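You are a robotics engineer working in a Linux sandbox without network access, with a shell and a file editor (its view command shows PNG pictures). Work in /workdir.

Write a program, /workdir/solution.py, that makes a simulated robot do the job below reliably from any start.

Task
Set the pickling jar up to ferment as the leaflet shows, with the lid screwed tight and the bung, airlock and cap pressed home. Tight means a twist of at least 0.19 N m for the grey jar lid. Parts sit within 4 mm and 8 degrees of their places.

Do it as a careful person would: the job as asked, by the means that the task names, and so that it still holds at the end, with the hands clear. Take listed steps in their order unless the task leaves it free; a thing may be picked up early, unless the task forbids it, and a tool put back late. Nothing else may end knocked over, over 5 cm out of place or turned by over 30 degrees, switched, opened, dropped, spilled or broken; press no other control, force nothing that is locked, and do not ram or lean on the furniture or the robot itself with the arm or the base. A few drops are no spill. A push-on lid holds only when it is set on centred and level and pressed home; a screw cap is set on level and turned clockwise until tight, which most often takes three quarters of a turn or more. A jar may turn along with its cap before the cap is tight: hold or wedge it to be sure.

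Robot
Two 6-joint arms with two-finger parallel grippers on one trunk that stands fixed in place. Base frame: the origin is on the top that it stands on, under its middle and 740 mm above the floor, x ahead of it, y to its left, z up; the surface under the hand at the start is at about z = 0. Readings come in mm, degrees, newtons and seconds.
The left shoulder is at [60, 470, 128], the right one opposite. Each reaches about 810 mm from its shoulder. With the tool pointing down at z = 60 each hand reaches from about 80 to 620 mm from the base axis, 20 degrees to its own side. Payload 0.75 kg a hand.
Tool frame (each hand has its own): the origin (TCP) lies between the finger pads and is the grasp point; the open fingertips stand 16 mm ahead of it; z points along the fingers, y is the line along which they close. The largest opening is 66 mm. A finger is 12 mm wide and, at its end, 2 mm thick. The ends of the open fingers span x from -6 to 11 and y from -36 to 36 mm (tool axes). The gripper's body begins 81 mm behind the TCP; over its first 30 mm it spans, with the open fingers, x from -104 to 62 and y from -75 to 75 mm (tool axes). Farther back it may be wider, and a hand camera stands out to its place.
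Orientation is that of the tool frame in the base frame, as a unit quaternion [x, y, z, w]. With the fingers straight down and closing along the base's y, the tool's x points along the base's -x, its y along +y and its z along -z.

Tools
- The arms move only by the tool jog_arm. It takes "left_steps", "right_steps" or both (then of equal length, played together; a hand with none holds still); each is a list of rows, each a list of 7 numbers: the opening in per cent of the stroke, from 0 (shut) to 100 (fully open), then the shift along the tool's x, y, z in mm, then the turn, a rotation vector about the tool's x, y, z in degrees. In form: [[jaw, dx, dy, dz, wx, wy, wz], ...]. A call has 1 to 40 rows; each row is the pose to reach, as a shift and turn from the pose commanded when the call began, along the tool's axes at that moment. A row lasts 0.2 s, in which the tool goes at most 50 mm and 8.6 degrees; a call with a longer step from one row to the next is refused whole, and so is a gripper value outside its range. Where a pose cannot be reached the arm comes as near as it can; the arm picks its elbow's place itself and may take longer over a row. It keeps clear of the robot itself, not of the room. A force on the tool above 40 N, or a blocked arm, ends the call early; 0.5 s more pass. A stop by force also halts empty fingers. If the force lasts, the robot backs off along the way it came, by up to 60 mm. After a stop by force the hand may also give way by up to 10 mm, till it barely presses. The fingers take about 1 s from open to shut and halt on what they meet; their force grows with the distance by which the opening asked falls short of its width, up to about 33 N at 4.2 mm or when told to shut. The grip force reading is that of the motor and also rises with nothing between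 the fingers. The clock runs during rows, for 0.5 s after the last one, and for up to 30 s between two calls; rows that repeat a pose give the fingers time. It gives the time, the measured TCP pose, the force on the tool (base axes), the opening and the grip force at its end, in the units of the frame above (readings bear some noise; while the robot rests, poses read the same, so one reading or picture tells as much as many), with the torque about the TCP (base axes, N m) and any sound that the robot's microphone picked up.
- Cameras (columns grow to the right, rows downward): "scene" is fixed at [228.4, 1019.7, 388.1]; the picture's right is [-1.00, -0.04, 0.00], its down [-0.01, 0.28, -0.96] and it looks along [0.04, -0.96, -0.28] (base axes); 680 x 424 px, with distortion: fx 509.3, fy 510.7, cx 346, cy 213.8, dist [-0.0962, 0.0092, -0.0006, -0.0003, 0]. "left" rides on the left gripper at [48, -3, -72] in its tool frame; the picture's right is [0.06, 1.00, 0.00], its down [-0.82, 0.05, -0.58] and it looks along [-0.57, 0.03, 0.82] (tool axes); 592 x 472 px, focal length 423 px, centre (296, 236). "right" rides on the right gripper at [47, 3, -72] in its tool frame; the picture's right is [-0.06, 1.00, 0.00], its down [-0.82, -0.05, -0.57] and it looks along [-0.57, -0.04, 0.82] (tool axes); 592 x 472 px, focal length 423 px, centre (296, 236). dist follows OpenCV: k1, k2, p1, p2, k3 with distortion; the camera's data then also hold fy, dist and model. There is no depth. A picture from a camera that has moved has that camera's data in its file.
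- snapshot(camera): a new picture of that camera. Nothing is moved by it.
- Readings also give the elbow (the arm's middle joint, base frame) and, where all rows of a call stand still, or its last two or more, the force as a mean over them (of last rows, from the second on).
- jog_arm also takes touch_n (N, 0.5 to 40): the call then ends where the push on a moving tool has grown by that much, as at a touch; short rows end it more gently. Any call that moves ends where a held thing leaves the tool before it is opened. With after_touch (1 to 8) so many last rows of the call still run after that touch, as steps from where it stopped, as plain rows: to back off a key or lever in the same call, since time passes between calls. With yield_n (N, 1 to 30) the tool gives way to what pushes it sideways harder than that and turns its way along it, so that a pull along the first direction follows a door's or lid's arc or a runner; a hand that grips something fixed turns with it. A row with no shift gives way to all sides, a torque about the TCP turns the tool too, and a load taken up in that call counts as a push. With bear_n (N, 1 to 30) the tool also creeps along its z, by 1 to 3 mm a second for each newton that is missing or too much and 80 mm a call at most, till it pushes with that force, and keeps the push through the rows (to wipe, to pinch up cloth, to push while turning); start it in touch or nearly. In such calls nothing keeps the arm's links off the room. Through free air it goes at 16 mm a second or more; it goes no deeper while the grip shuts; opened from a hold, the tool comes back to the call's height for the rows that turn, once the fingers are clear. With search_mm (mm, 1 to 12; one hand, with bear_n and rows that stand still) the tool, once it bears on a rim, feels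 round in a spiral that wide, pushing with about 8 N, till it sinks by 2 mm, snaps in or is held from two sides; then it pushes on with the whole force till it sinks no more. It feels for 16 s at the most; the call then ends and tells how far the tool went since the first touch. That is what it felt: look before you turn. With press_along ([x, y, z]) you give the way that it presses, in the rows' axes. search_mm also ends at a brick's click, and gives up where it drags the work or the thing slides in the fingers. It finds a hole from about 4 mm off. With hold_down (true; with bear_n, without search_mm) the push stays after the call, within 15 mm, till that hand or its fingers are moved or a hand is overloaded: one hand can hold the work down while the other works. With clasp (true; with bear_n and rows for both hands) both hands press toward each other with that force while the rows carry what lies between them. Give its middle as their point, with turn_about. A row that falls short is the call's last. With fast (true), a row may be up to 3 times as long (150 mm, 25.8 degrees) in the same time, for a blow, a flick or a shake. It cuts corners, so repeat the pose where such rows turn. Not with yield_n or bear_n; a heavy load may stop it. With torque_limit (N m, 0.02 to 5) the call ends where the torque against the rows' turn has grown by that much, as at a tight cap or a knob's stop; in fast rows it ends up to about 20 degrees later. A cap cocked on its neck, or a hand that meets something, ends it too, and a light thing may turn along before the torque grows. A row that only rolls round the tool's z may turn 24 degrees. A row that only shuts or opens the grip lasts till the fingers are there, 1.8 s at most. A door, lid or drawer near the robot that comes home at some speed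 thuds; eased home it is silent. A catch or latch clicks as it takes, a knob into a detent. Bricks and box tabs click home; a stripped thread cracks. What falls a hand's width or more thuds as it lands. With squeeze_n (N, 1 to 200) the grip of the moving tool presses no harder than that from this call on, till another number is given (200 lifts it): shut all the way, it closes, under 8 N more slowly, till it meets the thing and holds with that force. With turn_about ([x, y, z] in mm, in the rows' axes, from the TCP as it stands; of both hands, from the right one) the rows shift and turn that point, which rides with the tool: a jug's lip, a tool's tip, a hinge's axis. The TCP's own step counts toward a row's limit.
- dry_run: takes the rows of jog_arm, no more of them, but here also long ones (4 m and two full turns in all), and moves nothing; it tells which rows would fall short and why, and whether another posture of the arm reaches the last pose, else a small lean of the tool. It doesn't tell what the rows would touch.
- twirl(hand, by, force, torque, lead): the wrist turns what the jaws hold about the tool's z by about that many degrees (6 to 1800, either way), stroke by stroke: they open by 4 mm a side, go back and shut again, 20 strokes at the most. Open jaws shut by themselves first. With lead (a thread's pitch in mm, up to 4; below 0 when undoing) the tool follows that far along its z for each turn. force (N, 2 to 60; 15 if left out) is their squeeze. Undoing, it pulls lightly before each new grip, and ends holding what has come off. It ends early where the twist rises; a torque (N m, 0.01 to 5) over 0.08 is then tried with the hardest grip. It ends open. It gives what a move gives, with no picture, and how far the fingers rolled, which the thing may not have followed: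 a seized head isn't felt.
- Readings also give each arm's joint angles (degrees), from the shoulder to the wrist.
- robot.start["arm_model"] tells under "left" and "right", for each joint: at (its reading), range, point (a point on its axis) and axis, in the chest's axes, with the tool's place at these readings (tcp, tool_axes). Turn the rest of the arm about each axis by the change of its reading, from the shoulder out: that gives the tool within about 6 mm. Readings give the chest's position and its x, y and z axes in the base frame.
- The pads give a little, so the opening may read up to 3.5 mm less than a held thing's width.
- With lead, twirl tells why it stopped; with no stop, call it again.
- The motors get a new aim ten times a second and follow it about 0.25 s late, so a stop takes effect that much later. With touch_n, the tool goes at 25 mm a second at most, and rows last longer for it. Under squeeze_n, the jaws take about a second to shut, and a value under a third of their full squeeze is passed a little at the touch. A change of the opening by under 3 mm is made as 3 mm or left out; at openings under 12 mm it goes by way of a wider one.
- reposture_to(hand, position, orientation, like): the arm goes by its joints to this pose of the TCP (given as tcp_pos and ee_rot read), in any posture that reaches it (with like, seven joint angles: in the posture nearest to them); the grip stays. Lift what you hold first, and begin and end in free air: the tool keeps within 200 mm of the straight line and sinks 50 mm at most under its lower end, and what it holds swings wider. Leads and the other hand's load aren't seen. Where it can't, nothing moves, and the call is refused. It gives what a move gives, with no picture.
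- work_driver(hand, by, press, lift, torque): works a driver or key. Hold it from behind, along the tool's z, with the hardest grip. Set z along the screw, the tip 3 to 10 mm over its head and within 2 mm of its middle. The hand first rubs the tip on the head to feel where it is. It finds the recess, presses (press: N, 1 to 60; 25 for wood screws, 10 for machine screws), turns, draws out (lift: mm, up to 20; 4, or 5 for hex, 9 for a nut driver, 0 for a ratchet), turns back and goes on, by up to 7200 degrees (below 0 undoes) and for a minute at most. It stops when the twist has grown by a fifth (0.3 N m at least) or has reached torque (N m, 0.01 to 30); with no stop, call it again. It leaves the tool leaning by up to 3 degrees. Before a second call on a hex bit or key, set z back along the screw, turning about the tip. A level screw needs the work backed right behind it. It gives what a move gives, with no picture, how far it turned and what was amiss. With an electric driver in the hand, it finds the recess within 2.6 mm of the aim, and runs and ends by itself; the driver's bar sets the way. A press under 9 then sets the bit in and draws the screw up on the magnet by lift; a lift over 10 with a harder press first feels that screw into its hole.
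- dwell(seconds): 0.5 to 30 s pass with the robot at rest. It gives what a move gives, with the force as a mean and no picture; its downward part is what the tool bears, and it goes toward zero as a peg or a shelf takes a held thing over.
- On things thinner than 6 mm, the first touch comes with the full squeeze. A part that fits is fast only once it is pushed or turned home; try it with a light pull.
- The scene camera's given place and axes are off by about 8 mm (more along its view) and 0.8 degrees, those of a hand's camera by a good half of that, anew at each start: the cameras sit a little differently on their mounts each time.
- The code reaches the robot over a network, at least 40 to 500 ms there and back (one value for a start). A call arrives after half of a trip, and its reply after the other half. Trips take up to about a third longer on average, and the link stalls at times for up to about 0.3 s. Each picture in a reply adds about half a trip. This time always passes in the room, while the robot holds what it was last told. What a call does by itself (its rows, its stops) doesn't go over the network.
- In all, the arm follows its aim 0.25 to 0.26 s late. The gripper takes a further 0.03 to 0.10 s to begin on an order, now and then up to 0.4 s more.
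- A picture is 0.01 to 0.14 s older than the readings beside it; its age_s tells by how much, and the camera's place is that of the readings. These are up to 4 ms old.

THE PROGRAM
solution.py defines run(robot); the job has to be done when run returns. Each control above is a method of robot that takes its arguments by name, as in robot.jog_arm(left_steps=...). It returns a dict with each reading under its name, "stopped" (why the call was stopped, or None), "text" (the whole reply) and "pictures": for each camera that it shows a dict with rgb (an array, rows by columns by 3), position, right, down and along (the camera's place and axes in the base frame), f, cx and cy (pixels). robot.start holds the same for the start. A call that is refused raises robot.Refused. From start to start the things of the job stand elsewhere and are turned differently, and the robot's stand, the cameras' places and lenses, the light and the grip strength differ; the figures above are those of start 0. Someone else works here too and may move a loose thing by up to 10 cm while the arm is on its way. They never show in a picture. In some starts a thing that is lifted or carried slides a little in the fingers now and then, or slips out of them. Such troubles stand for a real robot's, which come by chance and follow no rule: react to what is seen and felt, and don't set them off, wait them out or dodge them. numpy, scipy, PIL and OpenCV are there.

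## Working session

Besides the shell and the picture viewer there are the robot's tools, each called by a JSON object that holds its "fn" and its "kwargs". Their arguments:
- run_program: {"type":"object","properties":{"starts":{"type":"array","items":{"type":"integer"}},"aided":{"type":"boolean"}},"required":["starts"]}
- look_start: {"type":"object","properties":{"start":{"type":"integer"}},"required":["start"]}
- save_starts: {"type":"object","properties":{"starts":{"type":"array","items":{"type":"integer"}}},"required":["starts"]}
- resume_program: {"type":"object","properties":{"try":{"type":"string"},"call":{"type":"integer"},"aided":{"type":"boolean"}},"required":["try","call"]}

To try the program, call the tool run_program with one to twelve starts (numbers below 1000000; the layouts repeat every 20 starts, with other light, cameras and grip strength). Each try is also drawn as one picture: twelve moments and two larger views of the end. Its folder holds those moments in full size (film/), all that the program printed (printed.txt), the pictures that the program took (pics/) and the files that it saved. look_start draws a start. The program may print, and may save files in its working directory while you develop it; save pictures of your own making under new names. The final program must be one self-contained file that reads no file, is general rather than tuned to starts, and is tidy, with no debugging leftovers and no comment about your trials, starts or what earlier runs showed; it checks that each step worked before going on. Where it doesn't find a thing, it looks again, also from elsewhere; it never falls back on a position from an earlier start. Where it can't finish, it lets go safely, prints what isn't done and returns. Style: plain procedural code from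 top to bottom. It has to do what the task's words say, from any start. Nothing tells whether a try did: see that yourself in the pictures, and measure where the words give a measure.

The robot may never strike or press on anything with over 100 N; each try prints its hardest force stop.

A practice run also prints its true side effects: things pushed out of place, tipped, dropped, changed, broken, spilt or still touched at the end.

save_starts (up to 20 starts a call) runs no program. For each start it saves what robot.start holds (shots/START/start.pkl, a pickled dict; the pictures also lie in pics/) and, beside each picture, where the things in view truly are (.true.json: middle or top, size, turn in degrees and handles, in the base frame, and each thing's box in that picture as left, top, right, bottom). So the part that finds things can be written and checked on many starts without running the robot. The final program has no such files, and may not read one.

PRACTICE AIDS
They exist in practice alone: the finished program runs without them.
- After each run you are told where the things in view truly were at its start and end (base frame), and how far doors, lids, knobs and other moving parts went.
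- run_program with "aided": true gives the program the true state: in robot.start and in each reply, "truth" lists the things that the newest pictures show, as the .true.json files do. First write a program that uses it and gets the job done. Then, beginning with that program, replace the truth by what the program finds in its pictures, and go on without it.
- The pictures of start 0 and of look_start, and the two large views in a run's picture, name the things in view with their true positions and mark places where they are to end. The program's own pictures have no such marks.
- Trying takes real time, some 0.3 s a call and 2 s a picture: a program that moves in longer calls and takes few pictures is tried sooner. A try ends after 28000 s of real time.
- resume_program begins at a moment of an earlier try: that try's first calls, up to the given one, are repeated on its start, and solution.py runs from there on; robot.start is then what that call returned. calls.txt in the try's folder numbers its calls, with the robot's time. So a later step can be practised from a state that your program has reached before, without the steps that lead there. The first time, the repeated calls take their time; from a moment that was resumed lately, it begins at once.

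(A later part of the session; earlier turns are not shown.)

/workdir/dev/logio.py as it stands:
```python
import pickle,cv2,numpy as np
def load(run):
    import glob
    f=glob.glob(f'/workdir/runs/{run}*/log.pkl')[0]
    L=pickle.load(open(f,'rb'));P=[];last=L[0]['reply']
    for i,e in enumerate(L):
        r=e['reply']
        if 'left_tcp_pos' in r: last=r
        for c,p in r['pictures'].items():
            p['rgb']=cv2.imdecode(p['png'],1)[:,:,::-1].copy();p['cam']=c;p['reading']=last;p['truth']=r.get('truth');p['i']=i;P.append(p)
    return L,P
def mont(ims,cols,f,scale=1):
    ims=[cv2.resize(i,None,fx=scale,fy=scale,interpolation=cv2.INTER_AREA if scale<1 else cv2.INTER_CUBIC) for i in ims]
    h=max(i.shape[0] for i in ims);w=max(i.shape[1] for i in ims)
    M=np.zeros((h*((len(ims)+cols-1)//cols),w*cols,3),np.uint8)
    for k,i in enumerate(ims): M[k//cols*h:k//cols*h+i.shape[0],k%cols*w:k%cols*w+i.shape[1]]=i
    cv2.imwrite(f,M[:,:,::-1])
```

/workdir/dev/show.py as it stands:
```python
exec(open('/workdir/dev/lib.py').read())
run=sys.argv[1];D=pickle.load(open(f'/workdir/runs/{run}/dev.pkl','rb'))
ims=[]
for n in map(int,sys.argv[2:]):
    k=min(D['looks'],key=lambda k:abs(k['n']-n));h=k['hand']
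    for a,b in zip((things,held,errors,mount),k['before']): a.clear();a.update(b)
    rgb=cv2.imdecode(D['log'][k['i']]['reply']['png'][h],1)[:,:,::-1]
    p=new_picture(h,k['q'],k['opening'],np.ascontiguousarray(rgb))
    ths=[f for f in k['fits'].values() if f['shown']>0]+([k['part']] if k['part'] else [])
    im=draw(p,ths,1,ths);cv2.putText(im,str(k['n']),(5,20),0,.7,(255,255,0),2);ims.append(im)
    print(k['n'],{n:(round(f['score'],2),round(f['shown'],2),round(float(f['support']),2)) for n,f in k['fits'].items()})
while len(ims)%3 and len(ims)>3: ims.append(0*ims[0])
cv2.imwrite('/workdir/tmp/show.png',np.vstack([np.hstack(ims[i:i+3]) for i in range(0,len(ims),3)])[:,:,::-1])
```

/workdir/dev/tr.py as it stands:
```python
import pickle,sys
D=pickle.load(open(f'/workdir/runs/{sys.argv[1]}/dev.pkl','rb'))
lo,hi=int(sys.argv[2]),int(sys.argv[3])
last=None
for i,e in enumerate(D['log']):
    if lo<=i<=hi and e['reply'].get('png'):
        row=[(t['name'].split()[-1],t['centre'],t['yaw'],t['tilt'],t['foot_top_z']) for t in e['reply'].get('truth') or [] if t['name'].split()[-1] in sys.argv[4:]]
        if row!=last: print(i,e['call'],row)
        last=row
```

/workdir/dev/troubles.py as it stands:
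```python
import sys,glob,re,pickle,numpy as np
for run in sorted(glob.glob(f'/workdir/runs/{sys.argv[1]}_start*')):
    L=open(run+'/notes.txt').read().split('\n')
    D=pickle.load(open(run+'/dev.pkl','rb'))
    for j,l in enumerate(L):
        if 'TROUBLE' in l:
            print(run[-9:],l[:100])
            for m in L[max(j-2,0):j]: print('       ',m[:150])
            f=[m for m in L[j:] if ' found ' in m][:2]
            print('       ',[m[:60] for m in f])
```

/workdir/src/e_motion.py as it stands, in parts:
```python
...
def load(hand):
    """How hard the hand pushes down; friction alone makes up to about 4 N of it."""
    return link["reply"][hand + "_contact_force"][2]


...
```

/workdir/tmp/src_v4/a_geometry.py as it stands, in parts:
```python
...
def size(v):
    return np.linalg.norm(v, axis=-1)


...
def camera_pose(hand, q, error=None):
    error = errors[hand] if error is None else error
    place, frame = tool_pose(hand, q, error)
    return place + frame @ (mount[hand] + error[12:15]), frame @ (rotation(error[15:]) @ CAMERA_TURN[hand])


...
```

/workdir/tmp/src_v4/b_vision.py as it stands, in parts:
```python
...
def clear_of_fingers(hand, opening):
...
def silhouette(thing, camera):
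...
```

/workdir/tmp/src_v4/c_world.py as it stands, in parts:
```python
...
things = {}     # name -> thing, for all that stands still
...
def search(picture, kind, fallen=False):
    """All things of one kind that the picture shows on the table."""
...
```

View /workdir/tmp/show.png

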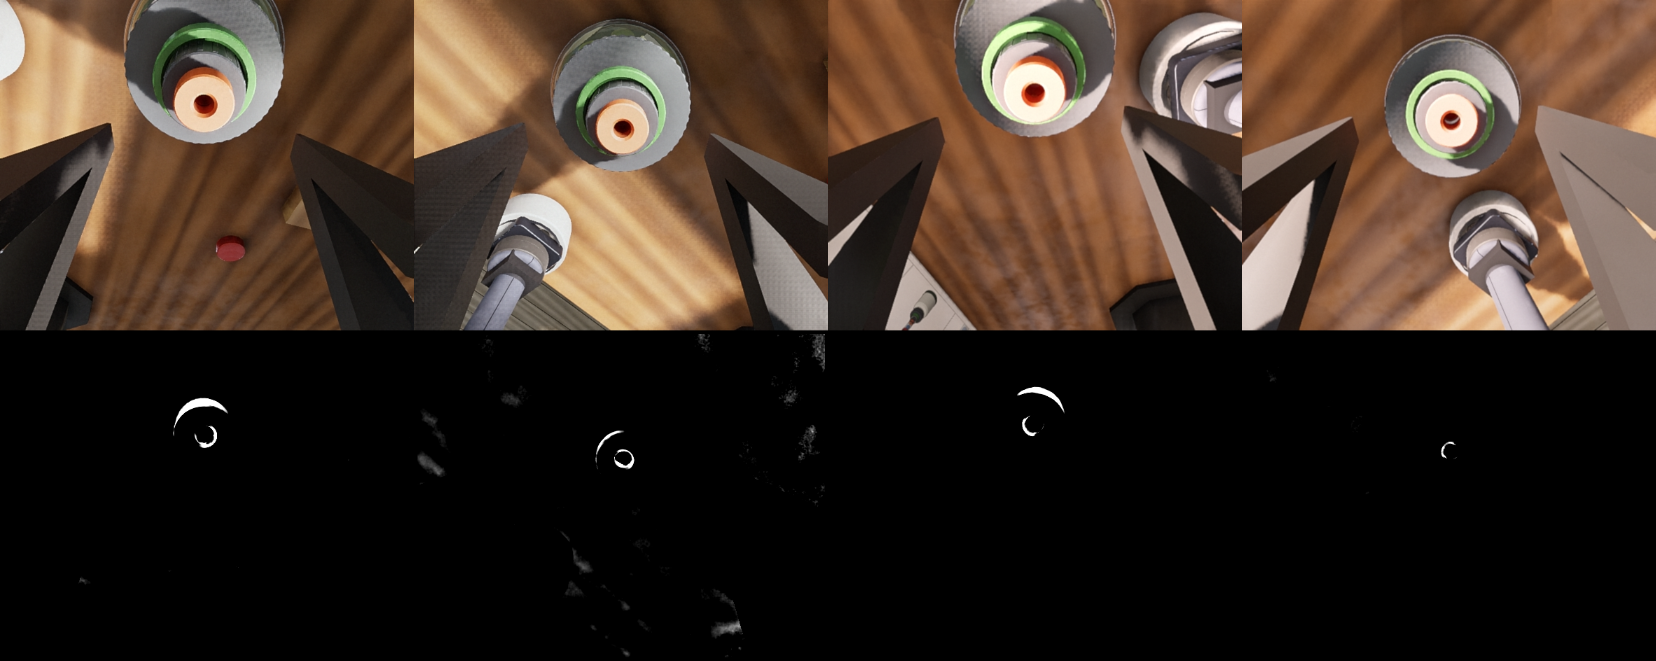

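```bash
cd /workdir; cat > dev/t_glare.py <<'E'
exec(open('/workdir/dev/lib.py').read())
import collections
# collect pixel samples of the coloured parts (from well-fitted outlines) and of wood
out=[]
for f in sorted(glob.glob('/workdir/runs/01[3-9]*/dev.pkl')+glob.glob('/workdir/runs/021*/dev.pkl')):
    D=pickle.load(open(f,'rb'));run=f.split('/')[-2]
    for k in D['looks']:
        if not k['fits']: continue
        h=k['hand'];rgb=None
        for a,b in zip((things,held,errors,mount),k['before']): a.clear();a.update(b)
        cam=camera_pose(h,k['q'])
        for n,fit in k['fits'].items():
            if n not in things: continue
            th=fit if fit['support']>.7 else things[n]
            if size(th['at']-cam[0])>450: continue
            if rgb is None:
                rgb=cv2.imdecode(D['log'][k['i']]['reply']['png'][h],1)[:,:,::-1];clear=clear_of_fingers(h,k['opening'])>0
            s=silhouette(th,cam)>0
            if s.sum()<200 or (s&clear).sum()<.8*s.sum(): continue
            px=rgb[s&clear]
            out.append((run,k['n'],n,n in k['before'][4],float((px.max(1)>=248).mean()),float(fit['score']),float(fit['support']),np.median(px,0)))
pickle.dump(out,open('tmp/glare.pkl','wb'))
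by=collections.defaultdict(list)
for o in out:
    if o[4]>.25: by[o[0],o[2],o[3]].append(o)
for k,v in by.items(): print(k,len(v),'glare',np.round(max(o[4] for o in v),2),'score',np.round(np.percentile([o[5] for o in v],[0,50]),2),'support',np.round(np.percentile([o[6] for o in v],[0,50]),2),max(v,key=lambda o:o[4])[7],max(v,key=lambda o:o[4])[1])
print(len(out),len({o[0] for o in out}))
E
time python3 dev/t_glare.py
```

```text
Traceback (most recent call last):
  File "/workdir/dev/t_glare.py", line 7, in <module>
    for k in D['looks']:
             ~^^^^^^^^^
KeyError: 'looks'

real	0m30.867s
user	0m30.036s
sys	0m0.885s
```

```bash
cd /workdir; s=222; cut -c1-250 runs/021_start$s/notes.txt | head -40; python3 dev/tr.py 021_start222 20 110 plate jar | cut -c1-220 | head -30
```

```text
[23 54] plan plate left 20 5.0 -90.0 -75.0 0.24 None
[25 59]    look l jar:1.00/1.0[-0.8  0.2  3.4]
[27 64]    look l jar:0.93/1.0[ 0.5 -0.8  1.3]
[29 68]    look l plate:0.90/0.8[-2.6  0.1 -1.4]
[31 71]    look l plate:0.92/0.8[-1.6  0.5 -1.3]
[37 80] gripped plate 11.5 [-3.4  1.7 10.2] [-0.1 -0.  -1. ]
[39 82]    look r jar:0.97/1.0[ 5.9  7.1 -6.6]
[41 86]    look l  part 0.89 [-3.3  0.4 11.3] [-3.6 -0.4] mine [ -0.2   0.7 178.4] true [  1.   0. 178.] tilt 1
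[43 89]    look l  part 0.94 [-3.3  0.4 11.3] [-3.5 -0.3] mine [  1.5   0.6 153.2] true [  2.   0. 154.] tilt 0
[44 89]    look r jar:0.97/1.0[ 0.6  8.2 -2.9]
[48 94]    after trim base [ 0.8 -0.1 44.7] tilt [-0.2 -0.1] F [0.2, -0.3, -3.6] Mz -0.01 open 11.5
[49 96]     lower 122 miss [ 1.  -0.8  2.8] F 3.0 None
[50 100]     lower 90 miss [-0.7  1.8 10.6] F 10.0 None
[50 100]    down base [-0.5  1.6 12.6] tilt [-0.3  0.3] F [-5.6, 11.3, 10.0] Mz 0.0 open 11.5
[52 102]    look l  part 0.51 [-3.3  0.4 11.3] [-3.5 -0.3] mine [ -0.8   1.5 149.8] true [  1.  -1. 152.] tilt 24
[54 104]    look l  part 0.40 [-3.3  0.4 11.3] [-3.5 -0.3] mine [ -0.2  -1.7 150.8] true [  1.  -4. 153.] tilt 25
[55 104]    look r jar:0.97/1.0[ 0.3  8.5 -3.5]
[59 110]    after trim base [-0.  -0.2 43.8] tilt [-0.1  0.3] F [5.4, -9.6, 1.8] Mz 0.0 open 11.5
[60 112]     lower 122 miss [0.6 0.2 3.4] F 2.7 None
[61 115]     lower 90 miss [-0.1  1.2 18.9] F 18.3 None
[61 115]    down base [ 0.2  0.6 21. ] tilt [-0.7  1.2] F [-2.9, 6.1, 18.3] Mz 0.03 open 11.5
[63 117]    look l  part 0.58 [-3.3  0.4 11.3] [-3.5 -0.3] mine [ -0.5   0.4 151. ] true [  1.  -3. 155.] tilt 48
[65 119]    look l  part 0.55 [-3.3  0.4 11.3] [-3.5 -0.3] mine [ -0.1   1.  151.5] true [  2.  -2. 155.] tilt 49
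[66 119]    look r jar:0.97/1.0[ 0.5  8.  -3.4]
[69 124]    after trim base [-0.1  2.5 43.7] tilt [-0.2 -0.1] F [6.7, -11.5, 2.8] Mz -0.03 open 11.5
[70 126]     lower 122 miss [-0.3 -0.2  1.6] F 2.3 None
[71 130]     lower 90 miss [-0.1  0.2 24.5] F 27.3 None
[71 130]    down base [-0.4  1.7 26.7] tilt [-0.8  1.8] F [-3.0, 4.4, 27.3] Mz -0.01 open 11.5
[73 132]    look l  part 0.45 [-3.3  0.4 11.3] [-3.5 -0.3] mine [ -0.4   2.6 159.4] true [  1.  -1. 163.] tilt 50
[75 134]    look l  part 0.36 [-3.3  0.4 11.3] [-3.5 -0.3] mine [  1.2  -3.1 154.7] true [  3.  -6. 158.] tilt 50
[76 134]    look r jar:1.00/1.0[ 0.2  7.  -3. ]
[80 140]    after trim base [ 1.2 -2.5 43.6] tilt [ 0.2 -0.4] F [-2.8, 6.5, -0.8] Mz 0.02 open 11.5
[81 142]     lower 122 miss [-0.9 -0.6  0.7] F 2.2 None
[82 146]     lower 90 miss [-0.8  0.7 26.3] F 26.8 None
[82 146]    down base [ 0.4 -2.6 28.4] tilt [-1.1  1.9] F [-2.9, 4.1, 26.8] Mz 0.0 open 11.5
[84 148]    look l  part 0.38 [-3.3  0.4 11.3] [-3.5 -0.3] mine [  0.7  -2.6 158.1] true [  2.  -6. 162.] tilt 50
[86 150]    look l  part 0.52 [-3.3  0.4 11.3] [-3.5 -0.3] mine [  2.4   0.9 150.5] true [  4.  -2. 155.] tilt 50
[87 150]    look r jar:1.00/1.0[ 0.6  6.6 -2.8]
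[87 150]    after trim base [ 2.4  0.8 44.5] tilt [0.  0.1] F [6.2, -12.1, 2.5] Mz 0.03 open 11.5
[88 154]     lower 122 miss [-1.  -0.8  1.9] F 2.6 None
20 snapshot [('jar', [309.0, 3.0, 63.0], 105.0, 0, [0.0, 126.0]), ('plate', [110.0, 148.0, 18.0], 64.0, 0, [0.0, 36.0])]
39 snapshot [('jar', [309.0, 3.0, 63.0], 105.0, 0, [0.0, 126.0]), ('plate', [108.0, 147.0, 64.0], 64.0, 0, [45.0, 82.0])]
41 snapshot [('jar', [309.0, 3.0, 63.0], 105.0, 0, [0.0, 126.0]), ('plate', [310.0, 3.0, 178.0], 79.0, 1, [159.0, 197.0])]
43 snapshot [('jar', [309.0, 3.0, 63.0], 105.0, 0, [0.0, 126.0]), ('plate', [311.0, 3.0, 154.0], 79.0, 0, [136.0, 173.0])]
44 snapshot [('jar', [309.0, 3.0, 63.0], 105.0, 0, [0.0, 126.0]), ('plate', [311.0, 3.0, 154.0], 79.0, 0, [136.0, 172.0])]
52 snapshot [('jar', [309.0, 3.0, 63.0], 105.0, 0, [0.0, 126.0]), ('plate', [310.0, 2.0, 152.0], 80.0, 24, [116.0, 188.0])]
54 snapshot [('jar', [309.0, 3.0, 63.0], 105.0, 0, [0.0, 126.0]), ('plate', [310.0, -1.0, 153.0], 80.0, 25, [116.0, 190.0])]
63 snapshot [('jar', [309.0, 3.0, 63.0], 105.0, 0, [0.0, 126.0]), ('plate', [310.0, 0.0, 155.0], 72.0, 48, [107.0, 203.0])]
65 snapshot [('jar', [309.0, 3.0, 63.0], 105.0, 0, [0.0, 126.0]), ('plate', [311.0, 1.0, 155.0], 72.0, 49, [107.0, 204.0])]
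73 snapshot [('jar', [309.0, 3.0, 63.0], 105.0, 0, [0.0, 126.0]), ('plate', [310.0, 2.0, 163.0], 71.0, 50, [114.0, 212.0])]
75 snapshot [('jar', [309.0, 3.0, 63.0], 105.0, 0, [0.0, 126.0]), ('plate', [312.0, -3.0, 158.0], 71.0, 50, [109.0, 207.0])]
76 snapshot [('jar', [309.0, 3.0, 63.0], 105.0, 0, [0.0, 126.0]), ('plate', [312.0, -4.0, 158.0], 71.0, 50, [109.0, 207.0])]
84 snapshot [('jar', [309.0, 3.0, 63.0], 105.0, 0, [0.0, 126.0]), ('plate', [311.0, -3.0, 162.0], 72.0, 50, [113.0, 211.0])]
86 snapshot [('jar', [309.0, 3.0, 63.0], 105.0, 0, [0.0, 126.0]), ('plate', [313.0, 1.0, 155.0], 72.0, 50, [106.0, 204.0])]
91 snapshot [('jar', [309.0, 3.0, 63.0], 105.0, 0, [0.0, 126.0]), ('plate', [313.0, 2.0, 163.0], 72.0, 50, [114.0, 212.0])]
93 snapshot [('jar', [309.0, 3.0, 63.0], 105.0, 0, [0.0, 126.0]), ('plate', [309.0, 0.0, 154.0], 72.0, 50, [105.0, 203.0])]
98 snapshot [('jar', [309.0, 3.0, 63.0], 105.0, 0, [0.0, 126.0]), ('plate', [308.0, 0.0, 165.0], 15.0, 90, [116.0, 214.0])]
100 snapshot [('jar', [309.0, 3.0, 63.0], 105.0, 0, [0.0, 126.0]), ('plate', [308.0, 5.0, 171.0], 9.0, 92, [122.0, 220.0])]
```

```bash
cd /workdir; sed -i "s/for k in D\['looks'\]:/for k in D.get('looks',[]):/" dev/t_glare.py; (time python3 dev/t_glare.py) > tmp/glare.txt 2>&1 &
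cd /workdir; cat > dev/t_entry.py <<'E'
import glob,re,collections
S=collections.defaultdict(list)
for f in sorted(glob.glob('/workdir/runs/01[3-9]*/notes.txt')+glob.glob('/workdir/runs/02*/notes.txt')):
    name=None;n=0;low=[]
    for l in open(f):
        m=re.search(r'gripped (.*?) \d',l)
        if m: name=m.group(1);S[name].append([f.split('/')[-2],0,[]])
        if name and 'down base' in l: S[name][-1][1]+=1
        if name and 'lower' in l and S[name][-1][1]==0: S[name][-1][2].append(l.split('lower')[1].strip())
for k,v in S.items():
    v=[x for x in v if x[1]]
    print(k,len(v),[(x[0],x[1]) for x in v if x[1]>1])
for x in S['plate']:
    if x[1]: print(x[0],' | '.join(re.sub(r'miss|None','',y) for y in x[2]))
E
python3 dev/t_entry.py; wait; cat tmp/glare.txt
```

```text
plate 46 [('015_start60', 2), ('015_start74', 8), ('015_start74', 2), ('017_start68', 2), ('019_start75', 2), ('021_start222', 7)]
first weight 44 [('017_start62', 2), ('017_start66', 2), ('019_start86', 8), ('019_start86', 8)]
second weight 42 []
lid 42 []
collar 41 [('013_start47', 2), ('017_start66', 6), ('017_start71', 2), ('021_start209', 2)]
bung 37 [('013_start42', 2), ('017_start106', 3), ('017_start66', 3), ('019_start66', 3), ('021_start219', 2), ('021_start220', 2)]
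airlock 31 [('019_start64', 2), ('021_start220', 7)]
float 28 []
cap 27 []
013_start40 122  [ 0.4  0.7 -5.5] F 2.1  | 90  [ 0.5 -0.4  1.7] F 1.6  | 87.5  [0.1 0.  0.3] F 8.3 
013_start42 122  [-1.   0.3 -9.4] F 2.1  | 90  [-0.3  0.7 -1.9] F 6.4  | 87.5  [ 0.7 -0.1 -0.1] F 7.4 
013_start46 122  [ 0.8  0.1 -8.9] F 3.1  | 90  [ 0.9 -0.2 -1.3] F 2.5  | 87.5  [ 0.2 -0.3 -1.9] F 2.9  | 85.5  [-0.  -0.3  0.1] F 3.1 
013_start47 122  [ 0.7  0.3 -3.5] F 1.6  | 90  [-0.5 -0.6  0.2] F 1.5  | 87.5  [-0.7  0.3 -0.3] F 7.2 
013_start54 122  [0.6 1.1 1.4] F 1.5  | 90  [-0.1 -0.  -1.3] F 7.6 
015_start60 122  [ 0.  -1.2  1.6] F 9.8 
015_start61 122  [0.1 0.4 0.7] F 4.1  | 90  [0.4 0.  0.7] F 1.5  | 87.5  [ 0.3 -0.1  0.3] F 1.8  | 85.5  [ 0.2 -0.3  1.1] F 6.6 
015_start62 122  [-1.  -0.6  1.9] F 2.5  | 90  [0.4 0.6 1. ] F 3.0  | 87.5  [0.6 0.2 0.5] F 7.8 
015_start63 122  [ 0.5 -0.3  1.8] F 1.8  | 90  [-1.  -0.1  0.1] F 3.5  | 87.5  [-0.7 -0.6 -0.7] F 11.9 
015_start65 122  [0.5 0.8 1. ] F 3.1  | 90  [-1.   1.5  1.2] F 2.8  | 87.5  [-0.7 -0.4 -0.7] F 7.0  | 85.5  [-0.7 -0.3  1.2] F 6.4 
015_start66 122  [-0.4  0.1  0.9] F 2.2  | 90  [-0.  -0.1  1.7] F 2.8  | 87.5  [ 0.1  0.6 -0.6] F 3.2  | 85.5  [-0.1  0.6 -0.3] F 2.7 
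015_start67 122  [ 0.3 -0.6 -1.9] F 1.9  | 90  [-1.2 -1.  -0.3] F 2.7  | 87.5  [0.3 0.1 0.1] F 2.7  | 85.5  [ 0.5 -0.3  2. ] F 11.6 
015_start68 122  [-0.5 -0.5 -0.2] F 2.7  | 90  [-0.4 -0.8 -0.2] F 2.6  | 87.5  [-0.4  0.2  0. ] F 6.4  | 85.5  [-0.2  0.2  1.8] F 11.2 
015_start70 122  [ 0.2  0.2 -1.5] F 3.0  | 90  [-1.3  0.4 -0.9] F 3.3  | 87.5  [-0.6  0.2 -0.1] F 3.1  | 85.5  [-0.3  0.2  0.9] F 13.7 
015_start74 122  [ 0.1 -0.5  2.9] F 11.1 
015_start74 122  [ 0.2 -0.1  1.7] F 4.7  | 90  [-2.4  1.5  8.1] F 0.5 stopped in row 10 (left hand): the force on the tool changed by as much as was asked; the commanded pose now lies on the row's line, as far along as the tool got
017_start106 122  [ 0.3 -0.3  2.5] F 2.2  | 90  [-0.9 -0.2  4.4] F 3.8  | 87.5  [-0.5 -0.2 -1.8] F 2.2  | 85.5  [-0.2 -0.1  0.1] F 2.4 
017_start62 122  [ 0.7 -0.2  0.9] F 2.6  | 90  [0.7 0.2 1.5] F 2.6  | 87.5  [ 0.1 -0.6  0.2] F 3.0  | 85.5  [ 0.2 -0.8  1.8] F 14.7 
017_start63 122  [ 0.4 -0.5  1.2] F 2.7  | 90  [ 0.1 -0.1  0.4] F 3.1  | 87.5  [ 0.3 -0.  -0.1] F 5.7  | 85.5  [ 0.2 -0.4  2. ] F 3.8 
017_start66 122  [ 0.4 -0.2  1.4] F 2.7  | 90  [0.2 0.1 1.9] F 2.5  | 87.5  [ 0.4 -0.7 -0. ] F 1.9  | 85.5  [ 0.5 -0.3  0.4] F 5.9 
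017_start68 122  [ 0.6  0.4 -0.4] F 3.1  | 90  [ 0.5 -0.4  4.2] F 18.3 
017_start70 122  [ 0.2  0.9 -0. ] F 3.0  | 90  [ 0.2 -1.  -1.2] F 2.4  | 87.5  [ 0.  -0.2 -0.2] F 2.2  | 85.5  [0.2 0.4 0.8] F 7.6 
017_start71 122  [ 0.4 -0.8  1.5] F 2.8  | 90  [ 0.2 -1.3  2.2] F 2.8  | 87.5  [ 0.1 -1.1  0.4] F 13.4 
017_start75 122  [ 0.3 -0.3  3.4] F 1.4  | 90  [-0.9 -0.3 -0.4] F 2.5  | 87.5  [-1.   0.1 -0.8] F 4.9  | 85.5  [-0.3 -0.3  0.7] F 11.3 
017_start79 122  [ 0.4  0.6 -0.5] F 2.4  | 90  [-0.4 -0.4  0.7] F 3.1  | 87.5  [-0.9 -0.2  1. ] F 3.0  | 85.5  [-0.7 -0.3  2.7] F 15.6 
017_start86 122  [ 0.4  0.4 -0.8] F 3.2  | 90  [-0.4 -1.1 -1.1] F 2.7  | 87.5  [-0.3 -0.7 -1.7] F -1.6  | 85.5  [ 0.1  0.5 -0. ] F 8.0 
019_start106 122  [ 1.3 -0.2  0.8] F 2.2  | 90  [-1.   1.   0.8] F 1.9  | 87.5  [ 0.3 -0.2  0.8] F 1.7  | 85.5  [ 0.5 -0.  -0.2] F 3.6 
019_start62 122  [ 0.7  0.3 -3.8] F 2.3  | 90  [-0.9 -0.5 -0.6] F 2.6  | 87.5  [-0.8 -0.4  0.7] F 1.2  | 85.5  [ 0.2 -0.2  2.5] F 5.4 
019_start63 122  [ 0.1 -0.3  2.7] F 2.1  | 90  [-0.2 -0.3  0.1] F 2.6  | 87.5  [0.9 0.1 0. ] F 1.4  | 85.5  [0.9 0.1 2. ] F 2.8 
019_start64 122  [-0.2  0.2  0.6] F 1.6  | 90  [-0.3  0.2  1. ] F 3.2  | 87.5  [-0.1 -0.1  0.4] F 3.3  | 85.5  [-0.1 -0.2  2.2] F 12.4 
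019_start66 122  [0.  0.2 3.2] F 1.2  | 90  [ 1.  -0.8  2.3] F 3.0  | 87.5  [ 0.8 -0.4  1.5] F 2.8  | 85.5  [ 0.6 -0.3 -0.7] F 4.0 
019_start72 122  [-0.7  0.  -0.1] F 2.2  | 90  [ 0.8 -0.1  3.6] F 3.1  | 87.5  [0.4 0.2 0.2] F 2.1  | 85.5  [0.2 0.4 1.8] F 5.9 
019_start75 122  [-0.5 -0.4  1.2] F 5.2  | 90  [0.9 1.8 2.7] F 9.7 
019_start76 122  [-0.9 -0.4  1.5] F 2.7  | 90  [ 0.5 -0.5  3.1] F 3.8  | 87.5  [1.1 0.3 0.4] F -1.9  | 85.5  [0.9 0.2 2.1] F 2.8 
019_start79 122  [ 0.8 -0.4  0.1] F 2.3  | 90  [-0.1 -0.3  0.9] F 2.8  | 87.5  [-0.1 -0.7  0.4] F 7.6 
019_start86 122  [ 0.2  0.5 -5.8] F 2.2  | 90  [0.3 1.  5.5] F 1.9  | 87.5  [ 1.1 -0.7  4.2] F 0.7  | 85.5  [ 1.8 -0.9  4.1] F 1.2 
021_start201 122  [-0.4 -0.6  3.4] F 2.2  | 90  [0.7 0.2 7.5] F 5.0  | 87.5  [ 0.8 -0.4  0.4] F 11.4 
021_start209 122  [ 0.5  1.1 -0.4] F 2.8  | 90  [-0.5 -0.4  0.8] F 3.4  | 87.5  [ 0.4  0.1 -0.6] F 6.5  | 85.5  [0.5 0.1 1.3] F 2.2 
021_start214 122  [ 0.   0.8 -0.8] F 3.5  | 90  [-0.9  0.4  0.8] F 2.3  | 87.5  [ 0.1 -0.6 -0.4] F 10.7 
021_start217 122  [ 0.   0.1 -1.1] F 3.3  | 90  [ 0.  -0.2 -0.4] F 2.6  | 87.5  [0.2 0.2 1.2] F -1.1  | 85.5  [0.3 0.1 2.9] F 11.3 
021_start218 122  [-0.8  0.2 -0.4] F 2.8  | 90  [ 1.3  0.3 -1.9] F 0.5  | 87.5  [ 0.8  0.2 -0.4] F 1.9  | 85.5  [ 0.6 -0.2  1.1] F 2.5 
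021_start219 122  [ 0.3 -0.2  1. ] F 3.0  | 90  [ 0.4 -0.4  1.4] F 2.6  | 87.5  [-0.3  0.5 -0.4] F 12.5 
021_start220 122  [ 0.6  0.2 -2.8] F -2.0  | 90  [ 0.3  0.5 -1.2] F 2.6  | 87.5  [0.1 0.4 0.8] F 6.5  | 85.5  [-0.2 -0.8  2.6] F 13.8 
021_start222 122  [ 1.  -0.8  2.8] F 3.0  | 90  [-0.7  1.8 10.6] F 10.0 
021_start224 122  [-1.3  0.5 -1.8] F 3.2  | 90  [-0.  -0.5 -1.9] F 6.4  | 87.5  [-0.   0.5  0.5] F 2.1  | 85.5  [-0.   0.8  2.2] F 1.7 
021_start86 122  [ 0.7 -0.   0.8] F 3.5  | 90  [0.9 0.4 0.1] F 2.2  | 87.5  [-0.4  0.1 -2.3] F 1.5  | 85.5  [-0.3  0.2 -0.1] F -0.7 
('013_start42', 'plate', False) 1 glare 0.63 score [0.95 0.95] support [0.9 0.9] [249. 247. 249.] 30
('013_start42', 'second weight', True) 1 glare 0.34 score [0.6 0.6] support [0.83 0.83] [223. 215. 204.] 92
('013_start46', 'plate', False) 1 glare 0.27 score [0.74 0.74] support [0.95 0.95] [228. 236. 233.] 48
('013_start46', 'airlock', False) 27 glare 0.95 score [0.98 0.99] support [0.81 0.88] [255. 255. 255.] 631
('015_start60', 'first weight', True) 1 glare 0.3 score [0.6 0.6] support [0.8 0.8] [185. 172. 158.] 104
('015_start60', 'second weight', True) 1 glare 0.55 score [0.6 0.6] support [0.81 0.81] [251. 233. 217.] 104
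('015_start60', 'airlock', False) 2 glare 0.49 score [0.98 0.99] support [0.93 0.95] [220. 227. 247.] 214
('015_start61', 'first weight', False) 2 glare 0.78 score [0.72 0.74] support [0.94 0.95] [253. 251. 237.] 109
('015_start62', 'bung', False) 1 glare 0.27 score [0.85 0.85] support [0.97 0.97] [237. 132.  65.] 287
('015_start62', 'float', False) 2 glare 0.4 score [0.3  0.31] support [0.   0.39] [154.  181.5 231.5] 372
('015_start65', 'float', False) 1 glare 0.36 score [0. 0.] support [0. 0.] [230. 217. 200.] 277
('015_start67', 'first weight', True) 2 glare 0.32 score [0.6 0.6] support [0.   0.28] [219. 195. 157.] 96
('015_start67', 'second weight', True) 3 glare 0.42 score [0.6 0.6] support [0. 0.] [238. 216. 177.] 96
('015_start67', 'bung', True) 4 glare 0.79 score [0.6 0.6] support [0.   0.47] [254. 168.  91.] 221
('015_start67', 'jar', False) 2 glare 0.37 score [0. 0.] support [0. 0.] [187. 116.  95.] 351
('015_start67', 'plate', True) 1 glare 0.27 score [0.6 0.6] support [0. 0.] [189. 134. 113.] 351
('015_start67', 'lid', True) 2 glare 0.43 score [0.6 0.6] support [0.8  0.87] [205. 115.  94.] 351
('015_start67', 'collar', True) 2 glare 0.56 score [0.6 0.6] support [0.66 0.74] [252. 126. 103.] 351
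('015_start67', 'airlock', True) 2 glare 0.75 score [0.6 0.6] support [1. 1.] [253.  111.5  92. ] 351
('015_start67', 'float', True) 2 glare 0.93 score [0.6 0.6] support [0. 0.] [255.  117.5  97. ] 351
('015_start67', 'cap', True) 2 glare 0.81 score [0.6 0.6] support [0.95 0.96] [254. 103.  84.] 351
('015_start74', 'second weight', False) 1 glare 0.65 score [0.81 0.81] support [0.9 0.9] [254. 250. 222.] 125
('016_start83', 'first weight', False) 9 glare 0.77 score [0.61 0.8 ] support [0.8  0.96] [255. 243. 202.] 162
('016_start83', 'plate', False) 6 glare 0.79 score [0.64 0.9 ] support [0.91 0.98] [255. 240. 212.] 162
('016_start83', 'bung', False) 1 glare 0.34 score [0.94 0.94] support [0.76 0.76] [236. 117.  53.] 162
('017_start62', 'plate', False) 1 glare 0.62 score [0.9 0.9] support [0.97 0.97] [252. 233. 221.] 31
('017_start79', 'plate', False) 2 glare 0.35 score [0.89 0.91] support [0.92 0.94] [243. 231. 215.] 27
('017_start79', 'second weight', False) 6 glare 0.61 score [0.64 0.66] support [0.83 0.87] [254. 245. 217.] 29
('017_start79', 'plate', True) 1 glare 0.35 score [0.6 0.6] support [0.87 0.87] [199. 191. 143.] 98
('017_start79', 'first weight', True) 1 glare 0.48 score [0.6 0.6] support [0.71 0.71] [246. 230. 200.] 98
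('017_start79', 'second weight', True) 1 glare 0.61 score [0.6 0.6] support [0.65 0.65] [253. 239. 212.] 98
('019_start106', 'plate', False) 1 glare 0.59 score [0.93 0.93] support [0.9 0.9] [249. 248. 237.] 71
('019_start64', 'first weight', False) 2 glare 0.48 score [0.85 0.87] support [0.99 0.99] [223. 214. 182.] 31
('019_start64', 'plate', False) 1 glare 0.48 score [0.93 0.93] support [0.96 0.96] [243. 247. 235.] 31
('019_start64', 'second weight', True) 1 glare 0.45 score [0.6 0.6] support [0.85 0.85] [224. 220. 194.] 100
('019_start64', 'airlock', False) 1 glare 0.48 score [0.98 0.98] support [0.89 0.89] [220. 240. 246.] 104
('019_start72', 'first weight', True) 1 glare 0.26 score [0.6 0.6] support [0.79 0.79] [175. 144. 110.] 130
('019_start72', 'second weight', True) 1 glare 0.49 score [0.6 0.6] support [0.77 0.77] [247. 229. 214.] 130
('019_start79', 'second weight', False) 3 glare 0.61 score [0.64 0.67] support [0.88 0.93] [254. 245. 216.] 29
('019_start79', 'plate', False) 2 glare 0.35 score [0.9  0.92] support [0.91 0.95] [243. 231. 215.] 27
('019_start79', 'first weight', True) 1 glare 0.28 score [0.6 0.6] support [0.61 0.61] [184.5 166.  139. ] 114
('019_start79', 'second weight', True) 1 glare 0.32 score [0.6 0.6] support [0.69 0.69] [245. 228. 198.] 114
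('019_start79', 'bung', False) 1 glare 0.29 score [0.83 0.83] support [0.94 0.94] [170.  69.  31.] 116
('021_start201', 'plate', True) 5 glare 0.36 score [0.6 0.6] support [0.7  0.76] [218. 212. 167.] 179
('021_start209', 'plate', True) 3 glare 0.41 score [0.6 0.6] support [0.81 0.85] [241. 229. 194.] 108
('021_start209', 'first weight', True) 10 glare 0.7 score [0.6 0.6] support [0. 0.] [253. 246. 224.] 108
('021_start209', 'second weight', True) 10 glare 0.87 score [0.6 0.6] support [0. 0.] [255. 253. 240.] 108
('021_start209', 'bung', True) 8 glare 0.8 score [0.6 0.6] support [0.78 0.9 ] [255. 229. 192.] 539
('021_start214', 'jar', False) 3 glare 0.45 score [0.21 0.24] support [0. 0.] [242. 238. 225.] 38
('021_start214', 'plate', True) 2 glare 0.53 score [0.6 0.6] support [0.88 0.89] [253. 247. 215.] 96
('021_start214', 'first weight', True) 3 glare 0.84 score [0.6 0.6] support [0.82 0.86] [255. 255. 231.] 96
('021_start214', 'second weight', True) 3 glare 0.88 score [0.6 0.6] support [0.8  0.81] [255. 255. 232.] 96
('021_start217', 'plate', False) 1 glare 0.32 score [0.91 0.91] support [0.99 0.99] [244. 234. 219.] 27
('021_start218', 'jar', False) 5 glare 0.56 score [0.23 0.43] support [0. 0.] [249. 251. 247.] 39
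('021_start218', 'plate', True) 17 glare 0.52 score [0.6 0.6] support [0. 0.] [252. 236. 215.] 78
('021_start218', 'first weight', True) 18 glare 0.71 score [0.6 0.6] support [0. 0.] [254. 247. 233.] 78
('021_start218', 'second weight', True) 16 glare 0.74 score [0.6 0.6] support [0. 0.] [254. 249. 227.] 85
('021_start218', 'collar', True) 4 glare 0.36 score [0.6 0.6] support [0.81 0.82] [218. 220. 181.] 250
('021_start218', 'bung', True) 18 glare 0.88 score [0.6 0.6] support [0.73 0.92] [255. 244. 226.] 409
('021_start220', 'first weight', True) 1 glare 0.29 score [0.6 0.6] support [0.69 0.69] [159. 142. 110.] 99
('021_start220', 'second weight', True) 1 glare 0.55 score [0.6 0.6] support [0.84 0.84] [251. 235. 206.] 99
15628 48

real	0m47.317s
user	0m46.490s
sys	0m0.795s
```

```bash
cd /workdir; n=$(grep -n "gripped airlock" runs/021_start220/notes.txt | tail -1 | cut -d: -f1); sed -n "$((n-5)),$((n+62))p" runs/021_start220/notes.txt | sed 's/lid:[^]]*]//; s/collar:[^]]*]//' | cut -c1-200; python3 dev/troubles.py 021 | grep -v "^  " | awk '{$2="";$3=""; print}' | uniq -c | cut -c1-130
```

```text
[294 448] plan airlock left 52 50.0 0.0 -105.0 1.42 None
[296 452]    look l  bung:0.98/0.8[ 0.2  0.5 -0.1]
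[298 457]    look l  bung:0.91/0.8[0.3 0.4 0.1]
[300 462]    look l airloc:0.90/0.7[-0.3 -0.7  0.5]
[302 464]    look l airloc:0.87/0.7[-0.  -1.   0.3]
[305 468] gripped airlock 34.0 [11.3 -0.5 16.8] [-0.8 -0.  -0.6]
[307 469]    look r jar:0.97/1.0[-2.4  6.1 -2.3]
[309 475]    look l  part 0.83 [ 8.1 -0.4 19.3] [-43.6   0. ] mine [  2.5  -4.4 233.5] true [  1.  -6. 233.] tilt 5
[311 477]    look l  part 0.87 [ 8.  -0.3 19.2] [-43.2   0.4] mine [  1.1  -1.  219.4] true [  0.  -3. 219.] tilt 5
[312 477]    look r jar:0.97/1.0[-1.7  5.4 -2.1]
[313 478]    after trim base [ 0.1 -0.1 22.6] tilt [-0.3  0.2] F [0.9, -1.2, 2.6] Mz -0.08 open 33.7
[314 479]     lower 168 miss [ 0.7 -1.3  4.3] F 11.0 None
[314 479]    down base [ 0.4 -1.6 16.4] tilt [0.4 0.4] F [2.0, 1.2, 11.0] Mz -0.14 open 33.7
[316 481]    look l  part 0.90 [ 8.  -0.2 19.2] [-43.    0.4] mine [  0.8  -1.6 221.7] true [ -1.  -3. 222.] tilt 4
[318 482]    look l  part 0.90 [ 7.9 -0.1 19.2] [-42.6   0.5] mine [  2.   -1.8 217.1] true [  0.  -3. 217.] tilt 4
[319 482]    look r jar:0.94/1.0[-1.9  5.8 -2.7]
[323 486]    after trim base [ 0.5  1.1 19.5] tilt [ 0.1 -0.5] F [-0.2, 1.7, 0.5] Mz -0.14 open 33.7
[324 487]     lower 168 miss [ 1.3 -1.2  4.8] F 6.5 None
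[325 489]     lower 158 miss [ 1.4 -2.4 14.4] F 14.6 None
[325 489]    down base [ 1.4 -4.1 16.7] tilt [0.1 1.7] F [2.3, -0.6, 14.6] Mz -0.13 open 33.7
[327 490]    look l  part 0.92 [ 8.1 -0.1 19.2] [-42.3   0.7] mine [  0.5  -1.6 222.5] true [ -2.  -3. 222.] tilt 3
[329 492]    look l  part 0.92 [ 8.1 -0.1 19.1] [-42.2   0.7] mine [  0.3   0.1 216.5] true [ -2.  -1. 216.] tilt 2
[330 492]    look r jar:0.97/1.0[-1.7  4.7 -2. ]
[334 495]    after trim base [ 0.8  2.5 19.8] tilt [ 0.1 -0.1] F [0.9, -0.9, 2.6] Mz 0.05 open 33.7
[335 496]     lower 168 miss [ 0.2 -1.5  3.9] F 11.6 None
[335 496]    down base [ 0.4  0.8 15.9] tilt [0.5 0.1] F [1.3, 1.4, 11.6] Mz -0.14 open 33.7
[337 498]    look l  part 0.91 [ 8.1 -0.1 19.1] [-41.9   0.8] mine [  0.3   0.4 221.9] true [ -2.   0. 222.] tilt 1
[339 499]    look l  part 0.92 [ 8.1 -0.1 19.1] [-41.9   0.8] mine [ -0.1  -5.  216.4] true [ -2.  -6. 216.] tilt 2
[340 499]    look r jar:0.97/1.0[-1.6  4.5 -2.1]
[344 503]    after trim base [-0.  -3.4 24.3] tilt [-0.  -0.2] F [-0.5, 0.1, -4.0] Mz -0.02 open 33.7
[345 504]     lower 168 miss [ 0.4 -1.1  4.7] F 3.8 None
[346 506]     lower 158 miss [ 1.2 -2.6 14.5] F 15.8 None
[346 506]    down base [ 0.2 -6.7 16.8] tilt [0.4 1.7] F [0.9, -0.5, 15.8] Mz -0.13 open 33.7
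[348 508]    look l  part 0.90 [ 8.2 -0.1 19.1] [-41.8   0.7] mine [  1.3  -4.9 224.6] true [ -1.  -5. 224.] tilt 1
[350 509]    look l  part 0.86 [ 8.2 -0.1 18.9] [-41.4   0.5] mine [  4.8  -2.5 219.3] true [  3.  -3. 219.] tilt 1
[351 509]    look r jar:0.94/1.0[-1.9  5.1 -3.2]
[355 513]    after trim base [ 2.5 -0.3 20.7] tilt [ 0.1 -0.3] F [-3.4, 7.7, -2.2] Mz -0.14 open 33.7
[356 514]     lower 168 miss [ 1.2 -1.8  4.6] F 11.7 None
[356 514]    down base [ 2.8 -2.8 16.7] tilt [0.3 0.4] F [2.3, -0.5, 11.7] Mz -0.08 open 33.7
[358 516]    look l  part 0.85 [ 8.2 -0.1 18.9] [-41.3   0.4] mine [  1.2  -4.4 221.7] true [ -1.  -5. 221.] tilt 0
[360 517]    look l  part 0.96 [ 8.3 -0.1 19.1] [-42.1   0.8] mine [  0.   -2.7 218.5] true [ -2.  -3. 218.] tilt 0
[361 517]    look r jar:1.00/1.0[-1.   3.6 -1.9]
[365 520]    after trim base [-1.6  0.4 25.2] tilt [ 0.1 -0.7] F [4.6, -8.4, 2.2] Mz -0.09 open 33.7
[366 522]     lower 168 miss [-0.1 -0.5  4.5] F 2.9 None
[367 524]     lower 158 miss [ 0.6 -2.5 14.3] F 15.0 None
[367 524]    down base [-1.6 -3.7 16.5] tilt [0.4 1.7] F [1.0, -2.4, 15.0] Mz -0.16 open 33.7
[369 526]    look l  part 0.95 [ 8.4 -0.1 19. ] [-42.7   0.9] mine [  0.2  -2.9 222.9] true [ -3.  -3. 224.] tilt 1
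[371 527]    look l  part 0.97 [ 8.4 -0.1 19. ] [-42.7   0.9] mine [  2.3   2.  215.6] true [  0.   2. 216.] tilt 1
[372 527]    look r jar:1.00/1.0[-1.1  4.1 -2.4]
[375 530]    after trim base [ 1.5  4.4 22.9] tilt [-0.2 -0.2] F [4.8, -7.7, 0.9] Mz -0.05 open 33.7
[376 532]     lower 168 miss [ 1.4 -0.8  2.7] F 4.7 None
[377 534]     lower 158 miss [ 0.4 -1.3  0.6] F 2.1 None
[378 536]     lower 155.5 miss [ 0.  -0.8  2.5] F 0.9 None
[379 538]     lower 153.5 miss [ 0.3 -1.   2.6] F 2.8 None
[379 538]    down base [1.4 3.7 0.1] tilt [0.3 0.2] F [-2.5, 1.9, 2.8] Mz -0.02 open 33.7
[381 542] press right 105.0 0.0
[384 550]    look r airloc:0.98/1.0[ 0.2 -0.4 -1.6]
[384 550]    seated airlock 0.6 0.98214287 [-0.2  0.3 -1.5]
[387 555]     lower 0 miss [-0.3  0.1 -0.8] F 3.7 None
[388 556]     lower -2 miss [1.  0.  1.4] F 1.1 None
[389 557]     lower -4 miss [-0.1 -0.3  3.2] F 8.6 None
[390 558]     bear -0.81 [-0.8, -4.8, 7.2] [-0.7 -1.8 -1.4] None 
[391 559]     bear -1.38 [2.0, 1.9, 16.7] [-0.3 -2.  -1.6] None 
[392 560]     bear -1.56 [0.3, 1.2, 22.6] [-0.2 -2.  -1.8] None 
[393 560]    >> jog_arm snap None
[393 561]     bear -1.85 [4.4, 8.8, 33.7] [ 0.7 -1.4 -2.7] None snap
[397 565]    look r airloc:0.99/1.0[ 0.1 -0.5 -1.6]
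[397 565]    seated airlock 0.54 0.99038464 [-0.2  0.3 -1.5]
      6 _start201   TROUBLE the fingers have not closed on the first weight as they should
      1 _start201   TROUBLE the robot refused (row 11 steps farther than a row can; nothing moved)
      1 _start201   TROUBLE the robot refused (row 1 steps farther than a row can; nothing moved)
      4 _start201   TROUBLE the jar is nowhere to be seen
      1 _start209   TROUBLE the jar has been moved
      1 _start209   TROUBLE the bung is not seen in its place
      4 _start209   TROUBLE the bung is not where it was
      1 _start209   TROUBLE the bung is nowhere to be seen
      6 _start209   TROUBLE the bung is not where it was
      1 _start217   TROUBLE the float is not where it was
      1 _start218   TROUBLE the bung is not seen in its place
      1 _start218   TROUBLE the bung is nowhere to be seen
      1 _start219   TROUBLE the first weight is not where it was
      1 _start220   TROUBLE the bung is not where it was
      1 _start222   TROUBLE the plate is not seen in its place
      1 _start222   TROUBLE the plate is nowhere to be seen
      1 _start224   TROUBLE the first weight is not where it was
      1 _start224   TROUBLE the move was stopped (stopped in row 7 (left hand): the held thing left the tool;
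```

```bash
cd /workdir; python3 dev/show.py 021_start220 309 311 360 >/dev/null; cp tmp/show.png tmp/s1.png; python3 dev/show.py 021_start222 43 52 63 > /dev/null; python3 -c "
import cv2,numpy as np
cv2.imwrite('/workdir/tmp/show.png',np.vstack([cv2.imread('/workdir/tmp/s1.png'),cv2.imread('/workdir/tmp/show.png')]))"
```

```text
(no output)
```

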